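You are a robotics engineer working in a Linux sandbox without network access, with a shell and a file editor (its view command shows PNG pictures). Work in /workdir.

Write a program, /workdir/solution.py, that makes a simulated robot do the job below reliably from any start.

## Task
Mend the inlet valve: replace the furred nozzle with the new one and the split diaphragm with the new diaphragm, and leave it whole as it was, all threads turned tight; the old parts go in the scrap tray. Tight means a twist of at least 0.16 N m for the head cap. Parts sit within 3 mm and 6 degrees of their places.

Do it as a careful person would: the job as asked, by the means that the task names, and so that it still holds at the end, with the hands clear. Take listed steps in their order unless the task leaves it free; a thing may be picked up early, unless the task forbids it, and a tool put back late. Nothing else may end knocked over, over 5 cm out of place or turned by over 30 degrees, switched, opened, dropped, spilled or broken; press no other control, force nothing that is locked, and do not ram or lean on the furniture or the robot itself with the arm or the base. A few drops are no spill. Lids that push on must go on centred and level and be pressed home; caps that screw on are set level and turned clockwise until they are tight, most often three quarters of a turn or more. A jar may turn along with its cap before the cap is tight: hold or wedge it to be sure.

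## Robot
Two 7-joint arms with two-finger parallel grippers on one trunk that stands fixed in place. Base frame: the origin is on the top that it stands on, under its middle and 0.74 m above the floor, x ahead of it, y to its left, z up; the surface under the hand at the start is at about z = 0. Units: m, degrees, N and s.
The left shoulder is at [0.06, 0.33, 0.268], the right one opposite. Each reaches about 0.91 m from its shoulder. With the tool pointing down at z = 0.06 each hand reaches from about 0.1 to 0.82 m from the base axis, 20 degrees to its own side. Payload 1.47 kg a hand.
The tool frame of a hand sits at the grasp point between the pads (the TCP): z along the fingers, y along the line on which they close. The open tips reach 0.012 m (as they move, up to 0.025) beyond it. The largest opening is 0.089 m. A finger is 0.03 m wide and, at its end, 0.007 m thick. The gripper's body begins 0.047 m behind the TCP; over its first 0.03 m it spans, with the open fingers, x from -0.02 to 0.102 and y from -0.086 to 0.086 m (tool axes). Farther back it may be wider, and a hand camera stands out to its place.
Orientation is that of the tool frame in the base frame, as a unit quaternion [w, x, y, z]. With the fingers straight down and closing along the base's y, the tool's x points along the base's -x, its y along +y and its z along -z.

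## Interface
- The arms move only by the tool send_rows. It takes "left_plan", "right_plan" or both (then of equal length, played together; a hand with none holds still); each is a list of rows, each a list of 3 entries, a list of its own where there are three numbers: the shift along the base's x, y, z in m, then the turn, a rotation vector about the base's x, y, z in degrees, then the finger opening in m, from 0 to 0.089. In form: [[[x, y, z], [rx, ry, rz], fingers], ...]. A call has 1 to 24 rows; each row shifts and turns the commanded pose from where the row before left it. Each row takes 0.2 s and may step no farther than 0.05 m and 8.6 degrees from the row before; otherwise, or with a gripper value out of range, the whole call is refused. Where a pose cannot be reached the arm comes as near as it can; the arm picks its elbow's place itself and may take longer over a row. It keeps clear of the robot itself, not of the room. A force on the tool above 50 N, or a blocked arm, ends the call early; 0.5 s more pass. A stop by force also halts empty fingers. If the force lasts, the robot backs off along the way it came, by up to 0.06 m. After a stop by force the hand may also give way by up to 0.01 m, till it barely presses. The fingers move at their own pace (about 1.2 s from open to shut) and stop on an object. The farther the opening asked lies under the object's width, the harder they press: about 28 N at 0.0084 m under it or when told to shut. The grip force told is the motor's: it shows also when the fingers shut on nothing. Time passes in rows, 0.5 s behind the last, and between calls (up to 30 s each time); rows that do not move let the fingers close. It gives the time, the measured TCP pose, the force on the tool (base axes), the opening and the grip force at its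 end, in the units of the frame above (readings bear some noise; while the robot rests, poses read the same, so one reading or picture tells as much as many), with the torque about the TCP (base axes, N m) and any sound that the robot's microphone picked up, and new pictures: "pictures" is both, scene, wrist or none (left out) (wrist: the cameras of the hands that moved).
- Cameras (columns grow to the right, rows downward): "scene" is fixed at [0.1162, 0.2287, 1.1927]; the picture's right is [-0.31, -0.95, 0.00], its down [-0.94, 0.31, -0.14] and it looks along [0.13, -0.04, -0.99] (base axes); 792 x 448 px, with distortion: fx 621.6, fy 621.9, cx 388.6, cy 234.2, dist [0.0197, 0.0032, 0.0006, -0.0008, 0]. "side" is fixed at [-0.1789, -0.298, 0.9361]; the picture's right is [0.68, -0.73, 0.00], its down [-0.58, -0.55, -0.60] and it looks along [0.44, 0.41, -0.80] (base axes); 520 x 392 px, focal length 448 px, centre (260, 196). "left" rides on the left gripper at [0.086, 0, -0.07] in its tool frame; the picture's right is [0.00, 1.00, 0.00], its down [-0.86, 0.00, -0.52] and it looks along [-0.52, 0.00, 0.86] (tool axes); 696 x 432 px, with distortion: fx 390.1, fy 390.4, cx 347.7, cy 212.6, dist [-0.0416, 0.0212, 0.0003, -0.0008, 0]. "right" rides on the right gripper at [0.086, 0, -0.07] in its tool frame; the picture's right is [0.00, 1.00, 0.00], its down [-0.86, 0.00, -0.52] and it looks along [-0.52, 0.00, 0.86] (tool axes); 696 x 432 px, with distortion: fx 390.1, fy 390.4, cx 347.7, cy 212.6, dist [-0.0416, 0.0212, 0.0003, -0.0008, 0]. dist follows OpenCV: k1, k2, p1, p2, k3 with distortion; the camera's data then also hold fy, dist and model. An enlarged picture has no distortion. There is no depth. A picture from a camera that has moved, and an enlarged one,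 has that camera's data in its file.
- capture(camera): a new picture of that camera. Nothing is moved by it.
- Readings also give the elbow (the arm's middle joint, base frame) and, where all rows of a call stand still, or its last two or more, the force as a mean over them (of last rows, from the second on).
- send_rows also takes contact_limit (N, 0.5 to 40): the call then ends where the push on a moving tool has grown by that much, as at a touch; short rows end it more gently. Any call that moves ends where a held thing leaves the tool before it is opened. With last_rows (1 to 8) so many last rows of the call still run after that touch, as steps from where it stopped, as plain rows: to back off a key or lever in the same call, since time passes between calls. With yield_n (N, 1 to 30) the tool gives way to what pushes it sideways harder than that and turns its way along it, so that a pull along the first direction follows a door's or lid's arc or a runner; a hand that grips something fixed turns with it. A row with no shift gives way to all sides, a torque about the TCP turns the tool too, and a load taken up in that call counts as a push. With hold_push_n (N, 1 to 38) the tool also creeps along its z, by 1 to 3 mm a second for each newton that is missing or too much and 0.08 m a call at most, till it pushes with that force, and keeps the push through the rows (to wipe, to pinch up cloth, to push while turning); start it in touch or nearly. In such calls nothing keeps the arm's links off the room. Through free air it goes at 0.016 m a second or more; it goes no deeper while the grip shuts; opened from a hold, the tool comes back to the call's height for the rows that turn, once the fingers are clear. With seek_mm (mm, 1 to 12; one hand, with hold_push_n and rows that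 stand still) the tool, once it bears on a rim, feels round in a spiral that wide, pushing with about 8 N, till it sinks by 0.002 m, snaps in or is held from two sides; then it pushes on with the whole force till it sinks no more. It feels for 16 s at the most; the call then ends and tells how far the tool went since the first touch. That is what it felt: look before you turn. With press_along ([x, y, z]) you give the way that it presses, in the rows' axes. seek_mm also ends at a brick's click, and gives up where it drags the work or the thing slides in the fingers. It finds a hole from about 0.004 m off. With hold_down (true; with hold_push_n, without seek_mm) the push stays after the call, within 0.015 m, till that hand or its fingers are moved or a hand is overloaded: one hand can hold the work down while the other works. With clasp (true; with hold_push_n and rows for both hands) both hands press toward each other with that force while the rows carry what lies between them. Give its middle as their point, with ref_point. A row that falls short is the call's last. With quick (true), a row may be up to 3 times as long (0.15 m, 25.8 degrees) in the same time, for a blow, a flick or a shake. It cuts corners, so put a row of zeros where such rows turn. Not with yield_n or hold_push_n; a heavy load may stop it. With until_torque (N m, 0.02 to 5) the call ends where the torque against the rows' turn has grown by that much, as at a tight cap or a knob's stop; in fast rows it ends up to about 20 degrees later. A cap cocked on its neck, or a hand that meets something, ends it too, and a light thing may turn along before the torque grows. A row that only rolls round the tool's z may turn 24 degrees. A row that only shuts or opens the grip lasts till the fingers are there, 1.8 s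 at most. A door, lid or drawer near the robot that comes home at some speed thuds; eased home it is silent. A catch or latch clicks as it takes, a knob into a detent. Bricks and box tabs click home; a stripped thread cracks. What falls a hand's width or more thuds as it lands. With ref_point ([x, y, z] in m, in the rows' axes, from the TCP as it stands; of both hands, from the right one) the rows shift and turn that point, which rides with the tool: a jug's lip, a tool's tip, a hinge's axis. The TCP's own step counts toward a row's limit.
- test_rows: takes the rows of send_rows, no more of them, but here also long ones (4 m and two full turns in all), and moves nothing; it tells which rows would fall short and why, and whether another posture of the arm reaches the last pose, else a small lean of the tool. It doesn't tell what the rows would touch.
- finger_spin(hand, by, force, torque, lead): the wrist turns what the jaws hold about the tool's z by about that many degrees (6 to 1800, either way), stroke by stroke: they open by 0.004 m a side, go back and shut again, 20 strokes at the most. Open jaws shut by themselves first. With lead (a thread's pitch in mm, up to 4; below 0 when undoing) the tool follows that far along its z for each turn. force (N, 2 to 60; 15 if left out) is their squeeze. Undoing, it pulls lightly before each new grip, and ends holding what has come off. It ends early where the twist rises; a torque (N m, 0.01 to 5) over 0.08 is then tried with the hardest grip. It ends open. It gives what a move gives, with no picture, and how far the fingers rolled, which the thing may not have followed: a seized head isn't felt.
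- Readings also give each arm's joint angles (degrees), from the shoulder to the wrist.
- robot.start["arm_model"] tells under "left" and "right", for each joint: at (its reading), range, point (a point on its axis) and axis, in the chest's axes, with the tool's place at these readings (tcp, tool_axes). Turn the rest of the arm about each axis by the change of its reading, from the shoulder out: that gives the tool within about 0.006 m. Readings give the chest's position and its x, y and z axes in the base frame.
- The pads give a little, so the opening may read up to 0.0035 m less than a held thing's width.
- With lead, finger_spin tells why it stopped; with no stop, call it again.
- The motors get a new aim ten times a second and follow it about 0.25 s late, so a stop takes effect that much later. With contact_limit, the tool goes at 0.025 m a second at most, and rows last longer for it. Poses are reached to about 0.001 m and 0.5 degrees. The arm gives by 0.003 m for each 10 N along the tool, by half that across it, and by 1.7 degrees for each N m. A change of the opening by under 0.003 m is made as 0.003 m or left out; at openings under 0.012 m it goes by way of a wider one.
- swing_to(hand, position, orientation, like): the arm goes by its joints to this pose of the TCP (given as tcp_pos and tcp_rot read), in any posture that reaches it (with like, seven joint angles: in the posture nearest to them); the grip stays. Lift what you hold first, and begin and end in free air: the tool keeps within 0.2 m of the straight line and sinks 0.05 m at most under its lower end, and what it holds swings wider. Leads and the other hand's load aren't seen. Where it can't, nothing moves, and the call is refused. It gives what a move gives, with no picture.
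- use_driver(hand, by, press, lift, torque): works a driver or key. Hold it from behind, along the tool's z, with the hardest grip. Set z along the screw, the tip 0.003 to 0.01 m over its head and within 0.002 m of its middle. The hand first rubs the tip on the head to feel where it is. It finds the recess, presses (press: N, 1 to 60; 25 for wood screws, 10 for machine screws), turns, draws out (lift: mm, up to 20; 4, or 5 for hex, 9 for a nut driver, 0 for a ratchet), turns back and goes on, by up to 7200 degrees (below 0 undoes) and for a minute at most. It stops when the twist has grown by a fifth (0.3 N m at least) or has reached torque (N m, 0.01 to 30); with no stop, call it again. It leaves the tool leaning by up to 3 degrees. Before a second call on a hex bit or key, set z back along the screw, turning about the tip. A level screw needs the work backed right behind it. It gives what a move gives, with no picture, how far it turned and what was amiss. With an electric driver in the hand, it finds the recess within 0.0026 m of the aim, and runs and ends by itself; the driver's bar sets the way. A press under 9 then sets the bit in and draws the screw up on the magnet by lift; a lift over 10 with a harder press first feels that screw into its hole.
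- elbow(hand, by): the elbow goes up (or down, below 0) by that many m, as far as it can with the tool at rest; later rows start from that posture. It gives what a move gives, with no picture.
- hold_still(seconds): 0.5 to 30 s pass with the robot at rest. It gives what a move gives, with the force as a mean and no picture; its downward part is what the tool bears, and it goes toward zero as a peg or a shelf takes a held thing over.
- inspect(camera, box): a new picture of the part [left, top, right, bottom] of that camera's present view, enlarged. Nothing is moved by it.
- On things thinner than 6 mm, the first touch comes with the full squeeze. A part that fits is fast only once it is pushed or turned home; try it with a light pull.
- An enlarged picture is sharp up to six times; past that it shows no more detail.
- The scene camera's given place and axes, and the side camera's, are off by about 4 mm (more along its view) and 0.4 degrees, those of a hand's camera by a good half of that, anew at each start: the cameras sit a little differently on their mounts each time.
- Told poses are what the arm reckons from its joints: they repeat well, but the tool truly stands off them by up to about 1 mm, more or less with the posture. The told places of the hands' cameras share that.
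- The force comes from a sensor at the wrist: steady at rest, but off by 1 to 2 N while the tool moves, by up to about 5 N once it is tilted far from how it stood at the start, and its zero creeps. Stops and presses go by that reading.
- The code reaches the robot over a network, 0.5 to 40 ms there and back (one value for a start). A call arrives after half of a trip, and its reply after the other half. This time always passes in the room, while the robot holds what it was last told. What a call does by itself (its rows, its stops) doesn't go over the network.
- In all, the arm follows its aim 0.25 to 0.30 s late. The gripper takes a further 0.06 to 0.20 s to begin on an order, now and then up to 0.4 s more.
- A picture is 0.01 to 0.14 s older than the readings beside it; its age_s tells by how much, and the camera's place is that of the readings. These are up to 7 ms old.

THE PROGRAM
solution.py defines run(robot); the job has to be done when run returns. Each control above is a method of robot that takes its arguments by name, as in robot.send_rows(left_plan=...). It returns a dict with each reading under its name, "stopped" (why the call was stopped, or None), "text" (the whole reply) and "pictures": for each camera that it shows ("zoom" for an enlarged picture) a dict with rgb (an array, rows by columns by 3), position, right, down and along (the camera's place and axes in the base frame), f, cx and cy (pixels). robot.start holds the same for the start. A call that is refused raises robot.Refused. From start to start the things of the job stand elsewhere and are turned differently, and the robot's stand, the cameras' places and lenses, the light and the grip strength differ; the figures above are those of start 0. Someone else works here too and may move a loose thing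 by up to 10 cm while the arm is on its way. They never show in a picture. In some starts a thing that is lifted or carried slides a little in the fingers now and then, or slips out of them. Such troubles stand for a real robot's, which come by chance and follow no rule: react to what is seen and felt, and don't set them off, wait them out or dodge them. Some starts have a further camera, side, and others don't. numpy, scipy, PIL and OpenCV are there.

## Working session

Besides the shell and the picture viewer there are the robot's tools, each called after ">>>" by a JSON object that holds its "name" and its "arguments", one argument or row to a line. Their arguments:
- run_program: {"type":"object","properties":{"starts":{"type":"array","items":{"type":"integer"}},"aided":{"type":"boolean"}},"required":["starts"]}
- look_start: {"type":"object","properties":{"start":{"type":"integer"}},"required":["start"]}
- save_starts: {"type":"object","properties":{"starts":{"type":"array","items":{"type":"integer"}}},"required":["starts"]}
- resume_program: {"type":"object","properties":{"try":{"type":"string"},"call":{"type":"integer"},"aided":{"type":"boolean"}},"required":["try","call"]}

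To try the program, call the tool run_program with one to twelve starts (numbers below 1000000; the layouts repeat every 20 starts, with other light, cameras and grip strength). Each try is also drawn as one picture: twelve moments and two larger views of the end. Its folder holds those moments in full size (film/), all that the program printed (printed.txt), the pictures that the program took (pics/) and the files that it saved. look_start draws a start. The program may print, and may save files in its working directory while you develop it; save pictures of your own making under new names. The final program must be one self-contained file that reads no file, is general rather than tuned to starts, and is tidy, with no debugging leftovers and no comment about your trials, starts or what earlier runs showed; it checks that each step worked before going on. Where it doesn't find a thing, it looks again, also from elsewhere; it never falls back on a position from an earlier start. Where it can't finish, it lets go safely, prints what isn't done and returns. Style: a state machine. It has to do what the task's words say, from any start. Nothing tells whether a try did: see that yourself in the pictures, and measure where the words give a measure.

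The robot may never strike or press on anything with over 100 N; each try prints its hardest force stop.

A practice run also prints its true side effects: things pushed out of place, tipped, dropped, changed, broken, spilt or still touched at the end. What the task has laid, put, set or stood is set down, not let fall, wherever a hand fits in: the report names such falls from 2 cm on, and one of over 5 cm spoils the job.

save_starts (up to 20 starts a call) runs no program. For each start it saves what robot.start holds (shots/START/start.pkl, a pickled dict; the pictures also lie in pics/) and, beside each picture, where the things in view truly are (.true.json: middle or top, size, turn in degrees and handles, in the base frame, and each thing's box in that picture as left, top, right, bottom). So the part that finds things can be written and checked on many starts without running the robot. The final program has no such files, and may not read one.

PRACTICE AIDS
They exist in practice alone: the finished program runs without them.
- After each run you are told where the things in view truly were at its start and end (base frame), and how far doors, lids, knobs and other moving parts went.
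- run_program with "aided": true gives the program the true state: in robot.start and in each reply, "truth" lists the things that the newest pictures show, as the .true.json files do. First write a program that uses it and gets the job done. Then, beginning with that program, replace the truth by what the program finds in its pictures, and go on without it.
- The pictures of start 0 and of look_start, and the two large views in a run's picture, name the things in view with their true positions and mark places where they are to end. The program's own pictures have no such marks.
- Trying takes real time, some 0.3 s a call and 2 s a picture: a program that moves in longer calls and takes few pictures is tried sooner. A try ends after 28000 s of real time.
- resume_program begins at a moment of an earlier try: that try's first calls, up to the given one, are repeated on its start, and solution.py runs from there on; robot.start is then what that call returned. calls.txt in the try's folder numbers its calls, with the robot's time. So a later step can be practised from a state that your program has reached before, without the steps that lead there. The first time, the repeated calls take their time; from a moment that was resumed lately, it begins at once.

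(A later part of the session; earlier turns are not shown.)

```bash
cd /workdir; cat src/p7*.py
```

```text
# ------------------------------------------------------------------------------------------- handling

TIGHT = 0.25    # N m: the twist that the cap is given


class Thread(Enum):
    FREE = "the cap is off its thread"
    ENGAGED = "the cap is on its thread"
    TIGHT = "the cap has been given its twist"


class Fitter:
    """Takes parts, carries them, sets them down or into the valve, and turns the cap."""

    def __init__(self, bench):
        self.bench = bench
        self.thread = Thread.ENGAGED

    def seat_places(self, part):
        home, way = self.bench.seat_of(part)
        return Places(part.alike(home), 0.0, way)

    def table_places(self, part):
        return self.bench.spots(part, {part.lies, -part.lies})

    def tray_places(self, part):
        bench = self.bench
        others = [other.middle for other in bench.parts if other is not part]
        tilts = {0, round(angle(part.pose[:3, 2], Z) / 15) * 15}
        poses, costs = [], []
        for x, y, tilt in itertools.product((-36, 0, 36), (-12, 0, 12), tilts):
            point = apply(bench.tray.pose, (x * MM, y * MM, TRAY_FLOOR))
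            if all(length(point - other) > 0.04 for other in others):
                poses += [shift(*point) @ turn(Z, yaw) @ part.resting(tilt) for yaw in range(0, 360, 15)]
                costs += [0.0 if x else 0.3] * 24
        return Places(np.array(poses), np.array(costs))

    def choose(self, part, goals):
        """The hand and the tool's pose that suit best for taking a part to one of the goals."""
        starts = Places(part.alike(part.pose), 0.0, self.bench.seat_of(part)[1] if part.fitted else Z)
        best, bound = (None, None), 12.0
        for hand in sorted(self.bench.hands, key=lambda hand: hand.arm.awkwardness(starts.poses, spun=False).min()):
            tool, cost = self.bench.planner(hand, part).pick(part, starts, goals, bound - 0.5 * hand.idle)
            if tool is not None:
                best, bound = (hand, tool), cost + 0.5 * hand.idle
        return best

    def sight_seat(self, hand, part):
        """Looks at a part's seat and corrects where the valve is. Gives the shift that this makes."""
        bench, seat = self.bench, part.seat
        valve = bench.valve.pose
        shape = Shape(*seat.host.solids, *(part.shape.at(inverse(valve) @ part.pose) if part.fitted else ()))
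        view = hand.look(apply(valve, seat.mouth), 0.04)
        fit = Fit(shape, valve, [view], (3, 3, 0, 0, 0, 0), bench.scene(part))
        if fit.support < 0.25 or fit.share < 0.15:
            raise Trouble(f"the seat of the {part.name} does not show")
        correction = fit.pose @ inverse(valve)
        for thing in (bench.valve, *(other for other in bench.parts if other.fitted)):
            thing.pose = correction @ thing.pose
        return correction

    def sight_loose(self, hand, thing):
        """Looks at a loose thing and corrects where it is. Gives the shift that this makes."""
        fit = self.bench.sighting(thing, thing.pose, [hand.look(thing.middle, thing.radius + 8 * MM)], ON_TABLE)
        if fit.merit < 0.35:
            thing.measured = False
            raise Trouble(f"the {thing.name} is not where it was")
        correction, thing.pose = fit.pose @ inverse(thing.pose), fit.pose
        return correction

    def sight_load(self, hand):
        """Looks how the part sits between the fingers, which squash it if it is soft."""
        part, pose = hand.load, hand.pose @ hand.hold
        view = hand.look(apply(pose, part.shape.middle), part.radius + 8 * MM, past_load=False)
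        squashed = hand.pose @ np.diag([1, min((hand.width + 0.2 * MM) / part.width, 1), 1, 1]) @ hand.hold
        across = hand.pose[:3, 1]
        falling = aligning(hand.pose[:3, 2], across * across[2] - Z) @ hand.pose
        fit = Fit(part.shape, squashed, [view], (0.3, 0.3, 6, 0, 10, 0), self.bench.scene(), falling)
        if fit.support < 0.25:
            raise Trouble(f"the {part.name} does not show between the fingers")
        seen = fit.pose @ inverse(squashed) @ pose
        if apart(seen, pose) > 2 * MM or length(turn_between(seen, pose)) > 4:
            hand.hold = inverse(hand.pose) @ seen

    def reach_round(self, hand, part, tool):
        """Brings the open fingers round a part, after a last look at it."""
        hand.opening = part.opening
        self.bench.travel(hand, backed(tool, HOVER), tool)
        tool = (self.sight_seat if part.fitted else self.sight_loose)(hand, part) @ tool
        hand.go_straight(backed(tool, HOVER - 12 * MM))
        if hand.follow(line(hand.aim, tool, 4 * MM), contact_limit=5):
            hand.go_straight(backed(tool, HOVER), 0.01)
            part.measured = part.fitted
            raise Trouble(f"the fingers met something on their way round the {part.name}")

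    def take(self, hand, part, tool):
        """Picks a part up, out of its seat if it is in it."""
        way, depth = (self.bench.seat_of(part)[1], part.seat.depth) if part.fitted else (Z, 0.0)
        self.reach_round(hand, part, tool)
        hand.close_on(part)
        hand.load, hand.hold = part, inverse(hand.aim) @ part.pose
        if hand.follow(line(hand.aim, shift(*way * (depth + 10 * MM)) @ hand.aim, 4 * MM), contact_limit=15):
            self.let_go(hand)
            if part is self.bench.cap and part.fitted:
                self.thread = Thread.ENGAGED
            raise Trouble(f"the {part.name} does not come free")
        part.fitted = part.suspect = False

    def best_place(self, hand, places):
        place, _ = self.bench.planner(hand).visit(places, inverse(hand.hold), hand.load)
        if place is None:
            raise Trouble(f"the {hand.load.name} cannot be put in its place as it is held")
        return place

    def let_go(self, hand):
        """Opens the fingers and draws them back."""
        part = hand.load
        part.pose = hand.pose @ hand.hold
        hand.open(part.opening)
        hand.go_straight(backed(hand.aim, HOVER), 0.01)

    def set_down(self, hand, places, floor=None):
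        """Sets the held part down gently on one of the places, which lie on the table or on a loose floor."""
        part, place = hand.load, self.best_place(hand, places)
        tool = place @ inverse(hand.hold)
        self.bench.travel(hand, raised(tool, 0.035), tool, backed(tool, HOVER))
        if floor:
            place = self.sight_loose(hand, floor) @ place
        self.sight_load(hand)
        tool = place @ inverse(hand.hold)
        if hand.follow(line(hand.aim, raised(tool, 6 * MM), 4 * MM), contact_limit=3):
            self.bench.shun(place)
            raise Trouble(f"something is in the way of the {part.name}")
        hand.feel(raised(tool, -4 * MM), 2.0)
        self.let_go(hand)
        part.pose = place
        self.sight_loose(hand, part)

    def insert(self, hand):
        """Puts the held part into its seat, and looks whether it sits right."""
        bench, part, seat = self.bench, hand.load, hand.load.seat
        places = self.seat_places(part)
        place, way = self.best_place(hand, places), places.way
        tool = place @ inverse(hand.hold)
        peek = backed(shift(*way * (seat.depth + 10 * MM)) @ tool, 0.03)
        aside = peek @ shift(*(apply(inverse(peek) @ bench.valve.pose, seat.mouth)[:2] - seat.sight))
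        planner = bench.planner(hand)
        if planner.room(aside, planner.points()) > 6 * MM and planner.reaches(aside):
            peek = aside
        bench.travel(hand, peek, tool, backed(tool, HOVER))
        with suppress(Trouble):
            place = self.sight_seat(hand, part) @ place
        self.sight_load(hand)
        tool = place @ inverse(hand.hold)
        hand.go(planner.path(shift(*way * (seat.depth + 6 * MM)) @ tool, 0.012))
        hand.feel(shift(*way * -3 * MM) @ tool, 4.0)
        if self.press_home(hand, place, way) > seat.short + 1.5 * MM:
            hand.go_straight(shift(*way * (seat.depth + 8 * MM)) @ hand.aim, 4 * MM)
            raise Misfit(f"the {part.name} does not go into its seat")
        part.measured = False
        self.let_go(hand)
        bench.check_seat(part, hand.look(part.middle, part.radius + 14 * MM))
        if part.suspect:
            raise Misfit(f"the {part.name} does not sit right")

    def press_home(self, hand, place, way):
        """Feels round for the seat while the held part stands short of its place. Gives how far short it ends."""
        def short():
            return ((hand.pose @ hand.hold)[:3, 3] - place[:3, 3]) @ way

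        allowed, before = hand.load.seat.short, np.inf
        if short() > allowed:
            with suppress(Trouble):
                self.sight_load(hand)
        while allowed < short() < before - MM:
            before = short()
            hand.seek(-way)
        return short()

    def carrier(self, part, places):
        """The hand that holds the part so that it can go to the places, by way of the table if need be."""
        for hand in self.bench.hands:
            if hand.load is part:
                return hand
        for _ in range(3):
            hand, tool = self.choose(part, places(part))
            if hand:
                self.take(hand, part, tool)
                return hand
            if not any(self.move(part, self.bench.spots(part, tilts)) for tilts in ((part.lies,), (90, -90))):
                break
        part.measured = part.fitted
        raise Trouble(f"no grip suits the {part.name} as it lies")

    def move(self, part, spots):
        """Moves a part to one of the spots on the table. Tells whether there was a grip for that."""
        hand, tool = self.choose(part, spots)
        if hand:
            self.take(hand, part, tool)
            self.set_down(hand, spots)
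        return hand is not None

    def put_aside(self, part):
        self.set_down(self.carrier(part, self.table_places), self.table_places(part))

    def scrap(self, part):
        self.set_down(self.carrier(part, self.tray_places), self.tray_places(part), self.bench.tray)

    def fit(self, part):
        self.insert(self.carrier(part, self.seat_places))

    @contextmanager
    def hand_round(self, cap):
        """Keeps a hand round the cap in the valve. Gives it and the tool's pose in the cap's frame."""
        offers = [(*self.bench.planner(hand, cap).twisting_grip(cap, cap.pose), hand) for hand in self.bench.hands]
        tool, _, hand = min(offers, key=lambda offer: offer[1] + 0.5 * offer[2].idle)
        if tool is None:
            raise Trouble("no hand can turn the cap")
        self.reach_round(hand, cap, tool)
        self.thread = Thread.ENGAGED
        try:
            yield hand, inverse(cap.pose) @ hand.aim
        finally:
            hand.open(cap.opening)
            hand.go_straight(backed(hand.aim, HOVER))

    def turns_in(self, cap):
        """By how many turns the cap is reckoned to be down its thread."""
        return (self.bench.seat_of(cap)[0][2, 3] - cap.pose[2, 3]) / CAP_LEAD

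    def twist(self, hand, grasp, start, end, step, **limits):
        """Turns the gripped cap from one angle to another, following its thread. Tells whether that was stopped."""
        cap, before = self.bench.cap, hand.pose
        turns_in = self.turns_in(cap)
        goal = raised(cap.pose, np.clip((end - start) / 360, turns_in - CAP_TURNS, turns_in) * CAP_LEAD)
        stopped = hand.follow(line(hand.aim, goal @ turn(Z, end) @ grasp, 0.01, step), **limits)
        turned = turn_between(before, hand.pose)[2] / 360
        cap.pose = raised(cap.pose, np.clip(turned, turns_in - CAP_TURNS, turns_in) * CAP_LEAD)
        return stopped

    def regrip(self, hand, grasp, at):
        """Grips the cap anew at an angle. Gives what the twist read while the fingers were open."""
        cap = self.bench.cap
        hand.open(cap.opening)
        hand.go(line(hand.aim, cap.pose @ turn(Z, at) @ grasp, 0.01, 22))
        hand.settle()
        zero = hand.torque[2]
        hand.close_on(cap)
        return zero

    @staticmethod
    def lifts(hand):
        """Whether what the hand grips follows a light pull."""
        hand.settle()
        rest, force = hand.aim, hand.force[2]
        hand.follow([raised(rest, k * MM) for k in (1, 2, 3)])
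        hand.settle()
        pull = force - hand.force[2]
        hand.follow([rest])
        return pull < 2.5

    def unscrew(self, cap):
        """Turns the cap until a light pull lifts it, and leaves it there."""
        with self.hand_round(cap) as (hand, grasp):
            for _ in range(28):
                self.regrip(hand, grasp, -STROKE)
                if self.twist(hand, grasp, -STROKE, STROKE, 15, until_torque=1.2):
                    raise Trouble("the cap does not turn")
                if self.turns_in(cap) < 0.04 and self.lifts(hand):
                    self.thread = Thread.FREE
                    return
            raise Trouble("the cap does not come off its thread")

    def tighten(self, cap):
        """Runs the cap down its thread, and then creeps up to the twist that it needs."""
        with self.hand_round(cap) as (hand, grasp):
            for _ in range(28):
                zero = self.regrip(hand, grasp, STROKE)
                step = 10 if self.turns_in(cap) < CAP_TURNS - 0.6 else 4
                if not self.twist(hand, grasp, STROKE, -STROKE, step, until_torque=0.08):
                    hand.settle()
                    if hand.torque[2] - zero < 0.07:
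                        continue
                for at in np.arange(turn_between(cap.pose @ grasp, hand.aim)[2], -STROKE - 10, -2):
                    hand.settle()
                    if hand.torque[2] - zero > TIGHT:
                        cap.suspect = self.turns_in(cap) < CAP_TURNS - 0.5
                        if cap.suspect:
                            raise Misfit("the cap sticks before it is down")
                        self.thread = Thread.TIGHT
                        return
                    self.twist(hand, grasp, at, at - 2, 3)
            cap.suspect = True
            raise Misfit("the cap does not get tight")


# -------------------------------------------------------------------------------------- state machine

class State(Enum):
    SURVEY = "survey the table"
    FIND = "find the {}"
    UNSCREW = "unscrew the {}"
    PUT_ASIDE = "put the {} aside"
    SCRAP = "put the {} in the scrap tray"
    FIT = "fit the {}"
    TIGHTEN = "tighten the {}"
    CHECK = "check the finished work"
    DONE = "nothing"


class Job:
    """The state machine. Each state acts on one thing; what is then known of the things decides the next state."""

    TRIES, STEPS = 8, 100

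    def __init__(self, robot):
        self.bench = Bench(robot)
        self.fitter = fitter = Fitter(self.bench)
        self.troubles = (Trouble, robot.Refused)
        self.failures = Counter()
        self.surveyed = self.checked = False
        self.actions = {State.SURVEY: self.survey, State.FIND: self.find, State.UNSCREW: fitter.unscrew,
                        State.PUT_ASIDE: fitter.put_aside, State.SCRAP: fitter.scrap, State.FIT: fitter.fit,
                        State.TIGHTEN: fitter.tighten, State.CHECK: self.check}

    @property
    def stack(self):
        """The parts in the valve, the innermost first."""
        return [part for part in self.bench.parts if part.fitted]

    def next_state(self):
        """The next state and its thing. A part left in the fingers by a failure gets every second try as it is."""
        bench = self.bench
        if not self.surveyed:
            return State.SURVEY, bench.valve
        for thing in (*bench.parts, bench.tray):
            if not thing.measured:
                return State.FIND, thing
        state, part = self.next_work()
        for hand in bench.hands:
            if hand.load and (hand.load is not part or self.failures[state, part] % 2 == 0):
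                return State.PUT_ASIDE, hand.load
        return state, part

    def next_work(self):
        """Strips the valve down to what may stay in it, and builds it up from there."""
        bench, stack = self.bench, self.stack
        wanted = [part for part in bench.parts if part not in bench.scrap]
        for part in bench.scrap:
            if not part.fitted and (bench.holds(part) or not bench.in_tray(part)):
                return State.SCRAP, part
        for part in wanted:
            if not part.fitted and not bench.holds(part) and part.middle[2] > BODY.low[2]:
                return State.PUT_ASIDE, part
        if stack != wanted[:len(stack)] or any(part.suspect for part in stack):
            if stack[-1] is bench.cap and self.fitter.thread is not Thread.FREE:
                return State.UNSCREW, bench.cap
            return State.SCRAP if stack[-1] in bench.scrap else State.PUT_ASIDE, stack[-1]
        if bench.cap.fitted and self.fitter.thread is not Thread.TIGHT:
            return State.TIGHTEN, bench.cap
        if stack != wanted:
            return State.FIT, wanted[len(stack)]
        return State.DONE if self.checked else State.CHECK, bench.valve

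    def survey(self, valve):
        bench = self.bench
        for hand in bench.hands:
            hand.go_straight(raised(hand.aim, max(hand.home[2, 3] - hand.aim[2, 3], 0)))
        for hand in bench.hands:
            hand.swing_home()
        views = bench.tour()
        valve.shape = WHOLE_VALVE
        if not bench.locate(valve, views):
            raise Trouble("the valve is nowhere to be seen")
        for thing in (bench.leaflet, bench.tray, bench.block):
            bench.locate(thing, views)
        valve.shape = STAND
        for part in bench.parts:
            if part not in bench.spares:
                part.pose = valve.pose @ (CAP_POSE if part is bench.cap else part.seat.pose)
                part.fitted = part.measured = True
        bench.map_table(views)
        self.surveyed = True

    def find(self, thing):
        if isinstance(thing, Part):
            self.bench.find(thing)
        elif not self.bench.locate(thing, self.bench.tour()):
            raise Trouble(f"the {thing.name} is nowhere to be seen")

    def check(self, valve):
        """Looks once more at the tray and at the top of the valve."""
        bench = self.bench
        view = bench.view_of(bench.tray.middle, bench.tray.radius, 0.01)
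        for thing in (bench.tray, *bench.scrap):
            thing.measured = bench.sighting(thing, thing.pose, [view], ON_TABLE).merit > 0.35
        view = bench.view_of(apply(valve.pose, PIN_SEAT.mouth), 0.06, 1.0)
        for part in (bench.float, bench.pin):
            bench.check_seat(part, view)
        self.checked = True

    def let_go_safely(self):
        """Sets down what a hand still holds, wherever it first touches if need be, and takes both hands away."""
        for hand in self.bench.hands:
            if hand.load:
                with suppress(*self.troubles):
                    self.fitter.put_aside(hand.load)
            if hand.load:
                with suppress(*self.troubles):
                    hand.feel(raised(hand.aim, -hand.aim[2, 3]), 2.0, 5 * MM)
                    self.fitter.let_go(hand)
        for hand in self.bench.hands:
            with suppress(*self.troubles):
                self.bench.park(hand)

    def undone(self):
        bench = self.bench
        steps = [(State.SCRAP, part) for part in bench.scrap
                 if not (part.measured and bench.tray.measured and bench.in_tray(part))]
        steps += [(State.FIT, part) for part in bench.parts
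                  if part not in bench.scrap and not (part.fitted and part.measured)]
        if self.fitter.thread is not Thread.TIGHT:
            steps.append((State.TIGHTEN, bench.cap))
        return [state.value.format(thing.name) for state, thing in steps] or [State.CHECK.value]

    def run(self):
        for _ in range(self.STEPS):
            state, thing = step = self.next_state()
            if state is State.DONE or self.failures[step] >= self.TRIES:
                break
            try:
                self.actions[state](thing)
            except self.troubles as trouble:
                print(f"Could not {state.value.format(thing.name)}: {trouble}.")
                self.failures[step] += 1
                below = [part for part in self.stack if part is not thing]
                if isinstance(trouble, Misfit) and self.failures[step] % 2 == 0 and below:
                    below[-1].suspect = True
        self.let_go_safely()
        print("The valve is mended." if state is State.DONE else "Not done: " + "; ".join(self.undone()) + ".")


def run(robot):
    Job(robot).run()
```

```bash
cd /workdir; cat dev/tail.py dev/mk.sh dev/lg.sh dev/inj1.py dev/lib.py dev/sub.py dev/v.py dev/t21.py dev/t32.py
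```

```text
# ======== development logging (not part of the final program)
import time as _time, traceback as _tb, functools as _ft, pickle as _pk
_log = open('log.txt', 'w', buffering=1)
_print = print
np.set_printoptions(precision=1, suppress=True, linewidth=200)
_S = dict(t=0.0, truth={}, depth=0, job=None, t0=_time.process_time(), n=0, tt={})
def L(*a): _print(f"{_S['t']:6.1f} c{_S['n']:<4d}{_time.process_time()-_S['t0']:4.0f}s", '  ' * _S['depth'], *a, file=_log)
def print(*a): L('PRINT', *a); _print(f"[{_S['t']:.0f}]", *a)
class _Spy:
    def __init__(s, r): s._r = r; s.start = r.start; s.Refused = r.Refused; s._see(r.start)
    def _see(s, rep):
        _S['t'] = rep.get('time_s', _S['t'])
        _S['text'] = rep.get('text', '')
        t = rep.get('truth')
        if t:
            for x in (t['things'] if isinstance(t, dict) else t):
                if 'centre' in x: _S['truth'][x['name']] = x; _S['tt'][x['name']] = _S['n']
        if rep.get('stopped') and not any(x in rep['stopped'] for x in ('as much as', 'it sank and', 'torque grew')): L('STOP', rep['stopped'])
        for k in rep:
            if 'fall short' in k: L('SHORT', k, rep[k], {q: v for q, v in rep.items() if q not in (k, 'text', 'pictures', 'stopped', 'truth')})
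        snd = [k for k in rep if 'sound' in k or 'heard' in k]
        for k in snd: L('SOUND', k, rep[k])
    def __getattr__(s, name):
        f = getattr(s._r, name)
        def g(**k):
            _S['n'] += 1
            rep = f(**k); s._see(rep); return rep
        return g
def _err(part, pose):
    t = _S['truth'].get(part.name)
    if t is None or pose is None: return 'no truth'
    m = apply(pose, part.shape.middle)
    stale = '' if _S['n'] - _S['tt'][part.name] < 1 else f" (old {_S['n'] - _S['tt'][part.name]})"
    return f"err {(m - t['centre']) * 1000} tilt {angle(pose[:3, 2], Z):.0f}/{t.get('tilt')} yaw {heading(pose[:3, 0]):.1f}|{heading(pose[:3, 2]):.0f}/{t['yaw']}{stale}"
def _wrap(cls, name, post=None, pre=None):
    f = getattr(cls, name)
    @_ft.wraps(f)
    def g(*a, **k):
        if pre: pre(*a, **k)
        _S['depth'] += 1
        try: r = f(*a, **k)
        finally: _S['depth'] -= 1
        if post: post(r, *a, **k)
        return r
    setattr(cls, name, g)
_fits = []
_enc = {}
def _sh(shape):
    if id(shape) not in _enc: _enc[id(shape)] = (shape, [(type(x).__name__, x.__dict__) for x in shape.solids])
    return _enc[id(shape)][1]
def _pfit(r, s, shape, pose, views, slack, *a, **k):
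    _S['fit'] = s; s.k = len(_fits)
    _fits.append(dict(n=_S['n'], t=_S['t'], shape=_sh(shape), start=pose, pose=s.pose, slack=slack, axes=s.axes, support=s.support, scene=[(_sh(x), q) for x, q in s.scene], truth=dict(_S['truth']),
        views=[dict(key=int(v.rgb.sum()), pose=v.pose, tint=v.tint, screen=[(_sh(x), q) for x, q in v.screen]) for v in views]))
_wrap(Fit, '__init__', _pfit)
def _F(): f = _S['fit']; return f"#{f.k} sup {f.support:.2f} share {f.share:.2f} merit {getattr(f, 'merit', -1):.2f} moved {f.offset * f.slack}"
def _plook(v, h, *a, **k): v.t = _S['t']
_wrap(Hand, 'look', _plook)
def _pol(h, pose): return f"{h.side} p={pose[:3, 3] * 1000} az,spin,lean={h.arm.polar(pose)[[0, 3, 4, 5]].round()}"
def _verr():
    b = _S['job'].bench; t = _S.get('V')
    return f"valve err {(b.valve.pose[:2, 3] - t) * 1000} yaw {heading(b.valve.pose[:3, 0]):.2f}" if t is not None else ''
def _ploc(r, b, th, views):
    if th is b.valve and 'head cap' in _S['truth']: _S['V'] = np.round(np.array(_S['truth']['head cap']['centre'][:2]) / 0.005) * 0.005
    L('locate', th.name, r, None if th.pose is None else th.pose[:2, 3] * 1000, _verr() if th is b.valve and r else '')
_wrap(Bench, 'locate', _ploc)
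_wrap(Hand, 'calibrate', lambda r, h, v: L('calibrate', h.side, _F(), h.tint * 100))
_wrap(Bench, 'examine', lambda r, b, p, pt: L('examined', p.name, r, _F(), _err(p, p.pose)), lambda b, p, pt: L('examine', p.name, pt * 1000))
_wrap(Hand, 'can_follow', lambda r, h, p, *a: r or L('cannot', _pol(h, p[-1])))
_wrap(Fitter, 'best_place', lambda r, f, h, p: L('place', _pol(h, r @ inverse(h.hold))))
_wrap(Fitter, 'choose', lambda r, f, p, g: L('choose', p.name, None if r[1] is None else _pol(r[0], r[1]) + f" hold {apply(inverse(r[1]), p.middle) * 1000} pitch {angle(r[1][:3, 2], -p.pose[:3, 2]):.0f}"))
_wrap(Fitter, 'sight_seat', lambda r, f, h, p: L('sight_seat', p.name, _F(), _verr()))
_wrap(Fitter, 'sight_loose', lambda r, f, h, p: L('sight_loose', p.name, _F(), _err(p, p.pose)))
_wrap(Fitter, 'sight_load', lambda r, f, h: L('sight_load', h.load.name, _F(), _err(h.load, h.pose @ h.hold), '' if h.hold is _S['hold'] else '| CHANGED from ' + _err(h.load, h.pose @ _S['hold'])), lambda f, h: _S.__setitem__('hold', h.hold))
def _pcs(r, b, p, v):
    f, h = _fits[-2], _fits[-1]
    L('seated', p.name, p.fitted, 'SUSPECT' if p.suspect else '', f"#{len(_fits) - 2} sup {f['support']:.2f} merit {_S['merit']:.2f} host {h['support']:.2f}/{_S['fit'].share:.2f}", 'off', (f['pose'] - h['pose'] @ p.seat.pose)[:2, 3] * 1000, (f['pose'] - f['start'])[:2, 3] * 1000, _err(p, f['pose']))
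_wrap(Bench, 'check_seat', _pcs)
_wrap(Bench, 'sighting', lambda r, *a, **k: (_S.__setitem__('merit', r.merit), _fits[-1].update(merit=r.merit, name=a[1].name, colour=a[1].colour)))
def _pse(h):
    if not h.settled and _S.get('state') is State.TIGHTEN: _S['want'] = True
_wrap(Hand, 'settle', lambda r, h: _S.pop('want', 0) and _S.setdefault('T', []).append((round(_S['job'].fitter.turns_in(_S['job'].bench.cap), 2), int(h.width > 0.055), float(h.torque[2]))), _pse)
_wrap(Fitter, 'tighten', lambda r, f, c: L('torques', ' '.join(f"{a}{'o' if b else ':'}{c * 100:.0f}" for a, b, c in _S.pop('T'))))
_wrap(Hand, 'close_on', lambda r, h, p: p.name == 'head cap' and _S.get('quiet') or L('closed', p.name, f'w={h.width * 1000:.1f} F={h.force}'))
_wrap(Hand, 'feel', lambda r, h, g, *a: L('feel', r, 'left', (h.pose[:3, 3] - g[:3, 3]) * 1000, 'F', h.force, _pol(h, h.pose)))
def _ptw(r, f, h, g, a, b, *x, **k): _S['quiet'] = True; r and L('twist', round(a), round(b), r, f'T={h.torque[2]:.3f} F={h.force} turns={f.turns_in(f.bench.cap):.2f}')
_wrap(Fitter, 'twist', _ptw)
_wrap(Hand, 'seek', lambda r, h, d: L('seek', h.pose[:3, 3] * 1000, 'F', h.force, _S['text'][-260:].replace('\n', ' ') if _VERBOSE else ''))
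def _snap(job, key):
    b = job.bench
    d = dict(start=_S['start'], n=_S['n'], V=_S.get('V'), bare=b.bare, thread=job.fitter.thread.name,
             things=[{k: v for k, v in t.__dict__.items() if k in ('pose', 'fitted', 'measured', 'suspect')} for t in b.things],
             hands=[{**{k: v for k, v in h.__dict__.items() if k in ('aim', 'opening', 'mount', 'tint', 'hold')}, 'load': h.load and h.load.name} for h in b.hands])
    _snaps[_S['n']] = _snaps[key] = d
_snaps = {}
def run(robot):
    spy = _Spy(robot)
    if _RESUME:
        d = _pk.load(open(f'/workdir/runs/{_RESUME[0]}/snaps.pkl', 'rb'))[_RESUME[1]]
        spy.start = d['start']; _S['V'] = d['V']; _S['n'] = d['n']
    _S['start'] = {k: v for k, v in spy.start.items() if k != 'pictures'}
    _S['start']['pictures'] = {k: spy.start['pictures'][k] for k in ('left', 'right')}
    job = _S['job'] = Job(spy)
    if _RESUME:
        b = job.bench; b.bare = d['bare']; rep = spy.hold_still(seconds=0.5); job.surveyed = True; job.fitter.thread = Thread[d['thread']]
        for t, x in zip(b.things + b.hands, d['things'] + d['hands']): t.__dict__.update(x)
        for h in b.hands: h.note(rep); h.load = next((p for p in b.parts if p.name == h.load), None)
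    for st, act in list(job.actions.items()):
        def g(th, st=st, act=act):
            L('==', st.name, th.name); _S['quiet'] = False; _S['state'] = st; _snap(job, f'{st.name} {th.name}')
            if _STOP and _STOP(st, th): raise KeyboardInterrupt
            try: return act(th)
            except Trouble:
                if 'fit' in _S: L('last fit', _F())
                raise
        job.actions[st] = g
    try: job.run()
    except KeyboardInterrupt: pass
    except Exception: L(_tb.format_exc()); _print(_tb.format_exc()[-600:])
    import resource; L('rss', resource.getrusage(0).ru_maxrss // 1024)
    _pk.dump(_fits, open('fits.pkl', 'wb')); _pk.dump(_snaps, open('snaps.pkl', 'wb'))
_RESUME = _STOP = None
_VERBOSE = False
#!/bin/bash
cd /workdir; cat src/p[1-9]*.py > solution.py; [ "$1" = final ] || cat dev/tail.py $1 >> solution.py; python3 -c "import ast;ast.parse(open('solution.py').read())"
#!/bin/bash
# usage: lg.sh run from-pattern lines
sed -n "/${2:-.}/,\$p" /workdir/runs/$1/log.txt | sed 's/merit -1.00 //; s/  */ /g; s/az,spin,lean/a/; s/ -\?0\.\([] ]\)/ 0\1/g' | cut -c1-${4:-190} | head -${3:-50}
_VERBOSE = True
_sl = Fitter.sight_load
def _sl2(f, h):
    _sl(f, h)
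    if _S['state'].name == 'FIT' and _S.setdefault('done', {}).setdefault(h.load.name, _S['n']) == _S['n']:
        h.hold = (shift(0, 0.0015, 0.0018) if h.load.name == 'pivot pin' else shift(0.0022, 0.0012, 0) if h.load.name != 'float arm' else shift(0.001, 0.0015, 0)) @ h.hold
Fitter.sight_load = _sl2
import sys, json, glob, pickle, time, os
import numpy as np, cv2
src=''.join(open(f).read() for f in sorted(glob.glob('/workdir/src/p[1-9]*.py')))
exec(compile(src,'solution','exec'),globals())
np.set_printoptions(precision=2,suppress=True,linewidth=170)
def pic(f):
    c=json.load(open(f[:-4]+'.json')); c['rgb']=cv2.imread(f)[:,:,::-1].copy(); return c
def load(run,n):
    return pic(glob.glob(f'/workdir/runs/{run}*/pics/{n:03d}_*.png')[0])
def draw(view,scene,sc=1.0,gamma=1.0,occ=None):
    im=(255*(view.rgb[:,:,::-1]/255.)**gamma).astype(np.uint8)
    im=cv2.resize(im,None,fx=sc,fy=sc,interpolation=cv2.INTER_CUBIC)
    for shape,pose in scene:
        m=apply(pose,shape.middle)
        try: p,_=shape.edges(apply(inverse(pose),view.eye),max(5/sc/view.scale(m),0.0002))
        except ValueError: continue
        p=apply(pose,p); ok=view.shows(p,scene if occ is None else occ)
        for u,v in (view.project(p[ok])+0.5)*sc-0.5:
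            cv2.circle(im,(int(u*16),int(v*16)),10,(0,255,0),-1,cv2.LINE_AA,4)
    return im
def mont(ims,cols,f='/tmp/a.png'):
    h=max(i.shape[0] for i in ims); w=max(i.shape[1] for i in ims)
    ims=[cv2.copyMakeBorder(i,0,h-i.shape[0],0,w-i.shape[1],0) for i in ims]
    while len(ims)%cols: ims.append(ims[0]*0)
    cv2.imwrite(f,np.vstack([np.hstack(ims[i:i+cols]) for i in range(0,len(ims),cols)]))
def rel(a,b):
    return np.r_[(b[:3,3]-a[:3,3])*1000,turn_between(a,b)]
def survey_dir(n): return f'/workdir/runs/{"011" if n<10 else "012"}_start{n}'
def truth(n):
    T={}
    for f in glob.glob(f'/workdir/shots/{n}/pics/*.true.json'):
        for t in json.load(open(f))['things']:
            if 'centre' in t or t['name'] not in T: T[t['name']]=t
    return T
NOM=shift(0.086,0,-0.070)@turn(Y,-31.13)@turn(Z,90)
TOLD={'left':shift(0.0857,0.0003,-0.0702)@turn(Y,-31.13)@turn(Z,90),'right':shift(0.0857,0.0003,-0.0707)@turn(Y,-31.13)@turn(Z,90)}
_m={}
def mount(n,h):
    if (n,h) not in _m:
        fs=sorted(glob.glob(f'{survey_dir(n)}/pics/*_{h}.png'))[:3]
        f=Fit(fingers(0.0888),np.eye(4),[View(pic(x),NOM) for x in fs],(8,8,8,.3,.3,.3))
        _m[n,h]=inverse(f.pose)@NOM
    return _m[n,h]
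def cview(p,n,h,g=None):
    tcp=View(p).pose@inverse(TOLD[h])
    v=View(p,tcp@mount(n,h),[] if g is None else [(fingers(g),tcp)]); v.tcp=tcp
    return v
def escore(view,shape,pose,scene,sig_mm):
    m=apply(pose,shape.middle); sc=view.scale(m)
    p,t=shape.edges(apply(inverse(pose),view.eye),max(4/sc,0.0005))
    if not len(p): return 0
    p,t=apply(pose,p),t@pose[:3,:3].T
    ok=view.shows(p,list(scene)+[(shape,pose)]); p,t=p[ok],t[ok]
    if len(p)<3: return 0
    px=view.project(p); a=unit(view.project(p+1e-4*t)-px); n=np.column_stack([-a[:,1],a[:,0]])
    d=np.column_stack([2*n[:,0]**2-1,2*n.prod(1)])
    s=max(0.8,sig_mm*MM*sc); o=np.arange(-np.ceil(3*s),np.ceil(3*s)+1)
    f=sample(view.edges,px[:,None]+o[:,None]*n[:,None])
    e=np.maximum(2*np.einsum('nmi,ni->nm',f,d)-np.hypot(f[...,0],f[...,1]),0)
    return (np.minimum((e*np.exp(-.5*(o/s)**2)).sum(1),0.8)-0.25).sum()
def tune(make,P,items,sweeps=((0.8,1.0),(0.4,0.4),(0.25,0.15)),slack=(2,2,2,.3,.3,.3),fixed=()):
    """items: list of [view,pose,scene]"""
    for sig,st in sweeps:
        for it in items:
            if slack: it[1]=Fit(make(**P),it[1],[it[0]],it[3] if len(it)>3 else slack,it[2]).pose
        for k in P:
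            if k in fixed: continue
            vals=P[k]+st*np.arange(-3,4)
            sc=[sum(escore(it[0],make(**{**P,k:x}),it[1],it[2],sig) for it in items) for x in vals]
            P[k]=round(float(vals[np.argmax(np.array(sc)-0.01*np.abs(np.arange(-3,4)))]),2)
        print(P,round(max(sc)),flush=True)
    return P
_truth=truth
def truth(n):
    T=_truth(n)
    for k,nm,x,y,a in ((0,'leaflet',.519,.473,-89),(0,'spares block',.267,.379,-100),(6,'leaflet',.521,.479,-74),(2,'spares block',.172,.263,-117),(4,'spares block',.198,-.029,-95),(5,'spares block',.267,.333,-66),(11,'spares block',.294,.161,-89),(12,'spares block',.305,.164,-81),(15,'spares block',.189,.075,-127),(16,'spares block',.233,.2,-63),(18,'spares block',.266,.246,-63)):
        if k==n: T[nm]={'centre':[x,y,0],'yaw':a}
    if 'centre' not in T['scrap tray']: T['scrap tray']['centre']=T['scrap tray']['top']
    return T
def tpose(t): return shift(*t['centre'][:2])@turn(Z,t['yaw'])
def sviews(n):
    out=[]
    for h in ('left','right'):
        for f in sorted(glob.glob(f'{survey_dir(n)}/pics/*_{h}.png'))[:3]: out.append(cview(pic(f),n,h,0.0888))
    return out

def tinted(vs):
    for grp in (vs[:len(vs)//2],vs[len(vs)//2:]):
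        t=np.median(np.vstack([v.tones[v.unscreened][::7] for v in grp]),0)[:2]
        for v in grp: v.tint=t
    return vs

def _mk(enc):
    out=[]
    for n,d in enc:
        o=object.__new__({'Box':Box,'Round':Round}[n]); o.__dict__.update(d); out.append(o)
    return Shape(*out)
class Rec:
    def __init__(s,run):
        s.d=sorted(glob.glob(f'/workdir/runs/{run}*'))[-1] if not run.startswith('/') else run
        s.f=pickle.load(open(s.d+'/fits.pkl','rb'))
        kf=s.d+'/keys.pkl'
        if not os.path.exists(kf): pickle.dump({int(cv2.imread(f).sum()):f for f in glob.glob(s.d+'/pics/*.png')},open(kf,'wb'))
        s.keys=pickle.load(open(kf,'rb'))
    def __getitem__(s,k):
        r=dict(s.f[k]); r['shape']=_mk(r['shape']); r['scene']=[(_mk(x),q) for x,q in r['scene']]
        r['views']=[View(pic(s.keys[v['key']]),v['pose'],[(_mk(x),q) for x,q in v['screen']],v['tint']) for v in r['views']]
        r['frame']=np.eye(4); r['frame'][:3,:3]=r['axes']
        return r
def show(r,pose=None,sc=0.6,gamma=0.7,tag=''):
    out=[]
    for v in r['views']:
        sp=[(r['shape'],r['pose'] if pose is None else pose)]
        im=draw(v,sp,sc,gamma,sp+r['scene']); cv2.putText(im,tag,(3,14),0,0.5,(0,255,255),1); out.append(im)
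    return out
def restore(run,key):
    d=pickle.load(open(sorted(glob.glob(f'/workdir/runs/{run}*'))[-1]+'/snaps.pkl','rb'))[key]
    class R: Refused=Trouble
    r=R(); r.start=d['start']; job=Job(r); b=job.bench; b.bare=d['bare']
    for t,x in zip(b.things+b.hands,d['things']+d['hands']): t.__dict__.update(x)
    for h in b.hands: h.pose=h.aim; h.load=next((p for p in b.parts if p.name==h.load),None)
    return job
def sub(p,*pairs):
    p='/workdir/'+p; s=open(p).read()
    for a,b in pairs:
        assert a in s,(p,a)
        s=s.replace(a,b)
    open(p,'w').write(s)
exec(open('/workdir/dev/lib.py').read())
ims=[]; R=None
for a in sys.argv[1:]:
    if '_' in a: R=Rec(a)
    else: r=R[int(a)]; ims+=show(r,tag=f"{R.d[-8:]} #{a} t={r['t']} {r['support']:.2f}")
mont(ims,4 if len(ims)>3 else len(ims))
exec(open('/workdir/dev/lib.py').read())
for run in sys.argv[1:]:
  keys=[k for k in pickle.load(open(f'/workdir/runs/{run}/snaps.pkl','rb')) if isinstance(k,str) and k.split()[0] in ('PUT_ASIDE','SCRAP','FIT')]
  for key in keys:
    job=restore(run,key); b=job.bench; f=job.fitter; p=next(q for q in b.parts if key.endswith(q.name)); t0=time.time()
    g=dict(PUT_ASIDE=f.table_places,SCRAP=f.tray_places,FIT=f.seat_places)[key.split()[0]](p); h,tool=f.choose(p,g)
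    print(run[-2:],key,f'{time.time()-t0:.1f}s','NONE' if tool is None else f"{h.side} {h.arm.polar(tool)[[0,1,3,4,5]].round(2)} hold {(apply(inverse(tool),p.middle)*1000).round()}")
exec(open('/workdir/dev/lib.py').read())
job=restore('018_start29','FIT new nozzle'); b=job.bench; f=job.fitter; p=b.new_nozzle
starts=Places(p.alike(p.pose)); goals=f.seat_places(p); poses,costs=grasps(p)
for h in b.hands:
    pl=b.planner(h,p); res=[]
    for k in range(len(poses)):
        g=pl.guesses(starts,poses[k],p); g2=pl.guesses(goals,poses[k],p)
        if np.isfinite(g.min()+g2.min()): res.append((costs[k]+g.min()+g2.min(),k))
    res.sort(); print(h.side,len(res)); n=0
    for i,(c,k) in enumerate(res):
        pose,c1=pl.visit(starts,poses[k],p)
        if pose is not None:
            print(i,round(c,2),round(c1,2),pl.visit(goals,poses[k],p)[1],h.arm.polar(pose@poses[k])); n+=1
            if n>4: break
```

```bash
cd /workdir; for r in 40 48 49; do echo "=== $r"; cat runs/019_start$r/printed.txt | cut -c1-220 | head -24; done; echo; dev/lg.sh 019_start33 'FIT float' 75 200
```

```text
=== 40
[458] Could not fit the new nozzle: the new nozzle slipped out of the fingers.
[546] Could not fit the new nozzle: no grip suits the new nozzle as it lies.
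[626] Could not fit the new nozzle: no grip suits the new nozzle as it lies.
[651] Could not fit the new nozzle: the new nozzle cannot be put in its place as it is held.
[651] Could not put the new nozzle aside: the new nozzle cannot be put in its place as it is held.
[651] Could not put the new nozzle aside: the new nozzle cannot be put in its place as it is held.
[651] Could not put the new nozzle aside: the new nozzle cannot be put in its place as it is held.
[651] Could not put the new nozzle aside: the new nozzle cannot be put in its place as it is held.
[651] Could not put the new nozzle aside: the new nozzle cannot be put in its place as it is held.
[651] Could not put the new nozzle aside: the new nozzle cannot be put in its place as it is held.
[651] Could not put the new nozzle aside: the new nozzle cannot be put in its place as it is held.
[651] Could not put the new nozzle aside: the new nozzle cannot be put in its place as it is held.
[661] Not done: fit the new nozzle; fit the seat ring; fit the new diaphragm; fit the head cap; fit the float arm; fit the pivot pin; tighten the head cap.
=== 48
[405] Could not put the furred nozzle in the scrap tray: the furred nozzle slipped out of the fingers.
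[446] Could not put the furred nozzle in the scrap tray: the left hand cannot reach its goal.
[446] Could not put the furred nozzle aside: the furred nozzle cannot be put in its place as it is held.
[446] Could not put the furred nozzle aside: the furred nozzle cannot be put in its place as it is held.
[446] Could not put the furred nozzle aside: the furred nozzle cannot be put in its place as it is held.
[446] Could not put the furred nozzle aside: the furred nozzle cannot be put in its place as it is held.
[446] Could not put the furred nozzle aside: the furred nozzle cannot be put in its place as it is held.
[446] Could not put the furred nozzle aside: the furred nozzle cannot be put in its place as it is held.
[446] Could not put the furred nozzle aside: the furred nozzle cannot be put in its place as it is held.
[446] Could not put the furred nozzle aside: the furred nozzle cannot be put in its place as it is held.
[462] Not done: put the furred nozzle in the scrap tray; fit the new nozzle; fit the seat ring; fit the new diaphragm; fit the head cap; fit the float arm; fit the pivot pin; tighten the head cap.
=== 49
[431] Could not fit the new nozzle: the new nozzle cannot be put in its place as it is held.
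[431] Could not fit the new nozzle: the new nozzle cannot be put in its place as it is held.
[824] The valve is mended.

 777.9 c483 87s == FIT float arm
 777.9 c483 87s choose float arm right p=[ 356. -189.1 43.3] a=[25. 20. 0 0.] hold [49. 0 6.2] pitch 0
 792.4 c490 88s sight_loose float arm #81 sup 0.95 share 0.70 merit 0.95 moved [ 0.1 -0.1 0 0. 0 -0.1] err [-0.3 -0.5 0.1] tilt 0/0 yaw -135.1|0/-135.0
 797.1 c493 88s closed float arm w=53.9 F=[ 0.2 -0.1 0.9]
 798.2 c494 88s place right p=[230.2 -21.3 153.3] a=[61. 29. 0 -0.]
 802.8 c498 88s sight_seat float arm #82 sup 0.85 share 0.33 moved [ 0.5 -0.9 0 0. 0 0. ] valve err [ 0.6 -0.3] yaw 0.04
 802.8 c499 88s sight_load float arm #83 sup 0.92 share 0.57 moved [ 0.2 -0.1 -0.1 0 -0.8 0 ] err [-0. -1.4 0.2] tilt 0/0 yaw -90.1|120/-90.0 
 807.5 c501 88s feel True left [ 0 -0. 17.5] F [ 0.4 0.1 -0.1] right p=[230.8 -22.3 167.8] a=[61. 29. 0 -0.]
 808.5 c503 88s sight_load float arm #84 sup 0.86 share 0.57 moved [ 0.2 -0.1 -0.3 0 -0.7 0 ] err [-0. -1. 0.2] tilt 0/0 yaw -90.1|-74/-90.0 
 811.7 c504 88s seek [230.3 -21.3 157.4] F [ 0.1 -0.4 1.4] 
 815.4 c508 88s seated float arm True SUSPECT #85 sup 0.86 merit 0.86 host 0.65/0.34 off [ 0.1 -3.8] [-0.1 -3.2] err [ 0.3 -10.5 -1.9] tilt 0/1 yaw -89.6|0/-90.0
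 815.4 c508 88s last fit #86 sup 0.65 share 0.34 moved [-0.2 0.6 0 0. 0 0. ]
 815.4 c508 88s PRINT Could not fit the float arm: the float arm does not sit right.
 815.4 c508 88s == PUT_ASIDE float arm
 815.4 c508 89s choose float arm right p=[230.7 -25.5 153.3] a=[61. 30. 0 0.] hold [49. 0 6.2] pitch 0
 818.2 c512 89s sight_seat float arm #87 sup 0.81 share 0.59 moved [-0.3 0.7 0 0. 0 0. ] valve err [0.4 0.4] yaw 0.04
 823.1 c515 89s closed float arm w=53.9 F=[0.2 0 0.9]
 824.8 c516 89s place right p=[ 356.4 -188.6 43.3] a=[26. 19. 0 -0.]
 828.9 c520 90s sight_load float arm #88 sup 0.88 share 0.56 moved [ 0 -0.2 -2.4 0 0.7 0 ] err [-5.9 -6.2 -2.3] tilt 0/1 yaw -135.0|-124/-135.0 
 833.4 c522 90s feel True left [0.5 0.4 4.2] F [0. 0.3 1.1] right p=[ 356.9 -188.2 43.5] a=[26. 19. 0 -0.]
 837.1 c526 90s sight_loose float arm #89 sup 0.84 share 0.72 merit 0.84 moved [-0.6 -0.3 0 0. 0 -0. ] err [-7.6 -7.3 0.1] tilt 0/0 yaw -135.0|0/-135.0
 837.1 c526 90s == FIT float arm
 837.1 c526 90s choose float arm right p=[ 355.7 -189. 43.3] a=[26. 19. 0 0.] hold [49. 0 6.2] pitch 0
 839.4 c530 90s sight_loose float arm #90 sup 0.84 share 0.70 merit 0.84 moved [-0.3 -0.2 0 0. 0 0.1] err [-8. -7.5 0.1] tilt 0/0 yaw -134.9|0/-135.0
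 844.1 c533 90s closed float arm w=53.9 F=[0.1 0.3 0.8]
 845.2 c534 90s place right p=[230.5 -21.6 153.3] a=[61. 29. 0 -0.]
 853.4 c542 90s sight_seat float arm #91 sup 0.75 share 0.88 moved [-0.3 0 0. 0 0. 0 ] valve err [0.1 0.3] yaw 0.04
 853.4 c543 90s sight_load float arm #92 sup 0.89 share 0.57 moved [ 0 0.1 -1.1 0 0.4 0 ] err [ 0.1 -10.8 0.6] tilt 0/0 yaw -90.0|37/-90.0 
 863.4 c548 90s feel True left [0.1 0.2 4.7] F [ 0.4 -0.1 1.1] right p=[230.3 -21.4 155. ] a=[61. 29. 0 -1.]
 867.1 c552 91s seated float arm True #93 sup 0.87 merit 0.87 host 0.66/0.28 off [0.3 0.6] [0.2 0.4] err [ 0.3 -10.2 -2.9] tilt 0/1 yaw -90.0|0/-90.0
 867.1 c552 91s == FIT pivot pin
 867.1 c552 92s choose pivot pin left p=[366. -2.2 26.9] a=[-47. -43. 0 0.] hold [26. 0 20.5] pitch 90
 885.3 c559 93s sight_loose pivot pin #95 sup 0.94 share 1.00 merit 0.94 moved [ 0.2 -0.1 0 0. 0 0.1] err [ 0.3 0.7 -0.6] tilt 90/90 yaw -89.8|-90/180.0
 890.2 c562 93s closed pivot pin w=12.7 F=[-0.2 1.2 -0.8]
 891.3 c563 93s place left p=[200.6 65.3 197.5] a=[-62. 62. 0 0.]
 896.8 c567 93s sight_seat pivot pin #96 sup 0.66 share 0.27 moved [-2. -0.7 0 0. 0 0. ] valve err [-1.9 -0.4] yaw 0.04
 896.8 c568 93s sight_load pivot pin #97 sup 0.91 share 1.00 moved [ 0 0.1 -1.4 0 1.8 0 ] err [ 0.4 0.1 -0.3] tilt 90/90 yaw -70.5|0/-90.0 
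 903.3 c570 93s feel True left [-21.8 0 0. ] F [-1. 0.9 -0.7] left p=[179.8 64.6 197.5] a=[-66. 66. 0 -0.]
 904.4 c572 93s sight_load pivot pin #98 sup 0.92 share 0.82 moved [-0.1 0.1 -1.3 0 2.7 0 ] err [-0.2 -0.4 0 ] tilt 90/90 yaw -70.5|0/-90.0 
 921.6 c573 93s seek [184.7 63.7 196.9] F [-6.9 -0.8 -2. ] 
 938.4 c574 93s seek [188.5 61.7 199.2] F [-9.7 1.1 0 ] 
 955.1 c575 93s seek [192.8 60.6 201.3] F [-6.4 -1.8 -4.4] 
 971.8 c576 93s seek [199.6 56.5 205.6] F [-5.6 4.9 0.5] 
 973.4 c577 93s SOUND heard thud
 977.8 c582 94s seated pivot pin False #99 sup 0.20 merit 0.00 host 0.65/0.82 off [1.1 3.2] [2.5 3.8] err [ 86.1 2.6 170. ] tilt 90/90 yaw 0.5|0/-92.0
 977.8 c582 94s == FIND pivot pin
 981.5 c586 94s seated pivot pin False #101 sup 0.13 merit 0.00 host 0.85/0.63 off [ 0.7 -0.9] [2.1 0.4] err [ 85.8 -1. 170. ] tilt 90/90 yaw -0.0|-0/-92.0
 981.5 c586 94s examine pivot pin [225.3 61.9 185.4]
 988.4 c594 97s examined pivot pin False #108 sup 0.27 share 0.88 merit 0.10 moved [ 0.2 1.2 1.6 -2.5 2.2 0 ] err [ 84.3 -4.1 178.4] tilt 91/90 yaw 93.2|0/-92.0
1010.6 c610 98s calibrate left #109 sup 0.90 share 0.94 moved [ 0.3 0 -0.3 0 -0. 0 ] [ 5.2 -16.2]
1030.5 c624 99s calibrate right #110 sup 0.90 share 0.94 moved [ 0.1 0 -0.1 0 0. 0 ] [ 6.2 -16. ]
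1030.5 c624 99s examine pivot pin [135. 65.7 6.4]
1055.0 c636 102s examined pivot pin True #116 sup 0.85 share 1.00 merit 0.85 moved [ -1. 1.4 -0.1 -13.2 -2.3 0 ] err [ 0.4 -0.5 -0.6] tilt 90/90 yaw -1.8|-2/-92.0
1055.0 c636 102s == FIT pivot pin
1055.0 c636 102s choose pivot pin None
1055.0 c636 103s choose pivot pin left p=[139.4 65.5 26.9] a=[ -73. -109. 0 -0.] hold [-2. 0 20.5] pitch 90
1061.2 c640 104s sight_loose pivot pin #117 sup 0.91 share 1.00 merit 0.91 moved [1.1 0.1 0 0. 0 0.1] err [ 1.6 -0.4 -0.6] tilt 90/90 yaw -1.7|-2/-92.0
1066.1 c643 104s closed pivot pin w=12.7 F=[ 0.4 0.7 -0.9]
1067.2 c644 104s place left p=[370.5 -29.9 26.9] a=[-49. -26. 0 -0.]
1075.1 c649 104s sight_load pivot pin #118 sup 0.90 share 1.00 moved [ 0.1 0 -0.5 0 1.1 0 ] err [-0. 1.6 -0.9] tilt 90/90 yaw -90.3|105/16.0 
1079.9 c651 104s feel True left [0.2 0.1 3.4] F [ 0.7 1.1 -0.2] left p=[370.7 -29.8 26.3] a=[-49. -26. 0 -0.]
1083.5 c655 104s sight_loose pivot pin #119 sup 0.91 share 1.00 merit 0.91 moved [ 0.1 -0.4 0 0. 0 0.3] err [0.1 1.6 0.4] tilt 90/90 yaw 105.3|105/15.0
1083.5 c655 106s choose pivot pin left p=[377. -53.5 26.9] a=[-50. -24. 0 0.] hold [-26. 0 20.5] pitch 90
1087.1 c659 106s sight_loose pivot pin #120 sup 0.89 share 1.00 merit 0.89 moved [-0. 0.2 0 0. 0 0.1] err [0.1 1.8 0.4] tilt 90/90 yaw 105.4|105/15.0
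1091.9 c662 106s closed pivot pin w=12.7 F=[ 0.6 0.8 -0.5]
1093.0 c663 106s place left p=[198.6 64.6 197.5] a=[ -62. -118. 0 -0.]
1098.9 c667 106s sight_seat pivot pin #121 sup 0.34 share 0.30 moved [3.1 0.7 0 0. 0 0. ] valve err [1.2 0.3] yaw 0.04
1098.9 c668 106s sight_load pivot pin #122 sup 0.86 share 1.00 moved [-0.2 0 -0.1 0 0.5 0 ] err [1.6 0.5 0 ] tilt 90/90 yaw -45.3|0/-90.0 
1105.1 c670 106s feel True left [-23.5 0.1 0.1] F [-0.5 0.3 -0.9] left p=[181.3 65.4 197.6] a=[ -65. -114. 0 -0.]
1106.1 c672 107s sight_load pivot pin #123 sup 0.83 share 0.82 moved [-0.2 0.1 0 0. 0.7 0 ] err [ 1.3 -0.5 -1. ] tilt 90/90 yaw -45.3|0/-89.0 
1123.4 c673 107s seek [185.7 63.4 194.9] F [-5.3 3. 0.4] 
1140.2 c674 107s seek [190. 65.2 200.8] F [-8.3 0.5 -2.7] 
1145.9 c675 107s seek [190.6 66.6 201.1] F [-0.4 -0.4 -1.8] 
1148.2 c676 107s last fit #123 sup 0.83 share 0.82 moved [-0.2 0.1 0 0. 0.7 0 ]
1148.2 c676 107s PRINT Could not fit the pivot pin: the pivot pin does not go into its seat.
```

```bash
cd /workdir; python3 dev/v.py 019_start33 81 82 83 84 85 88 89 92 93
```

```text
(no output)
```

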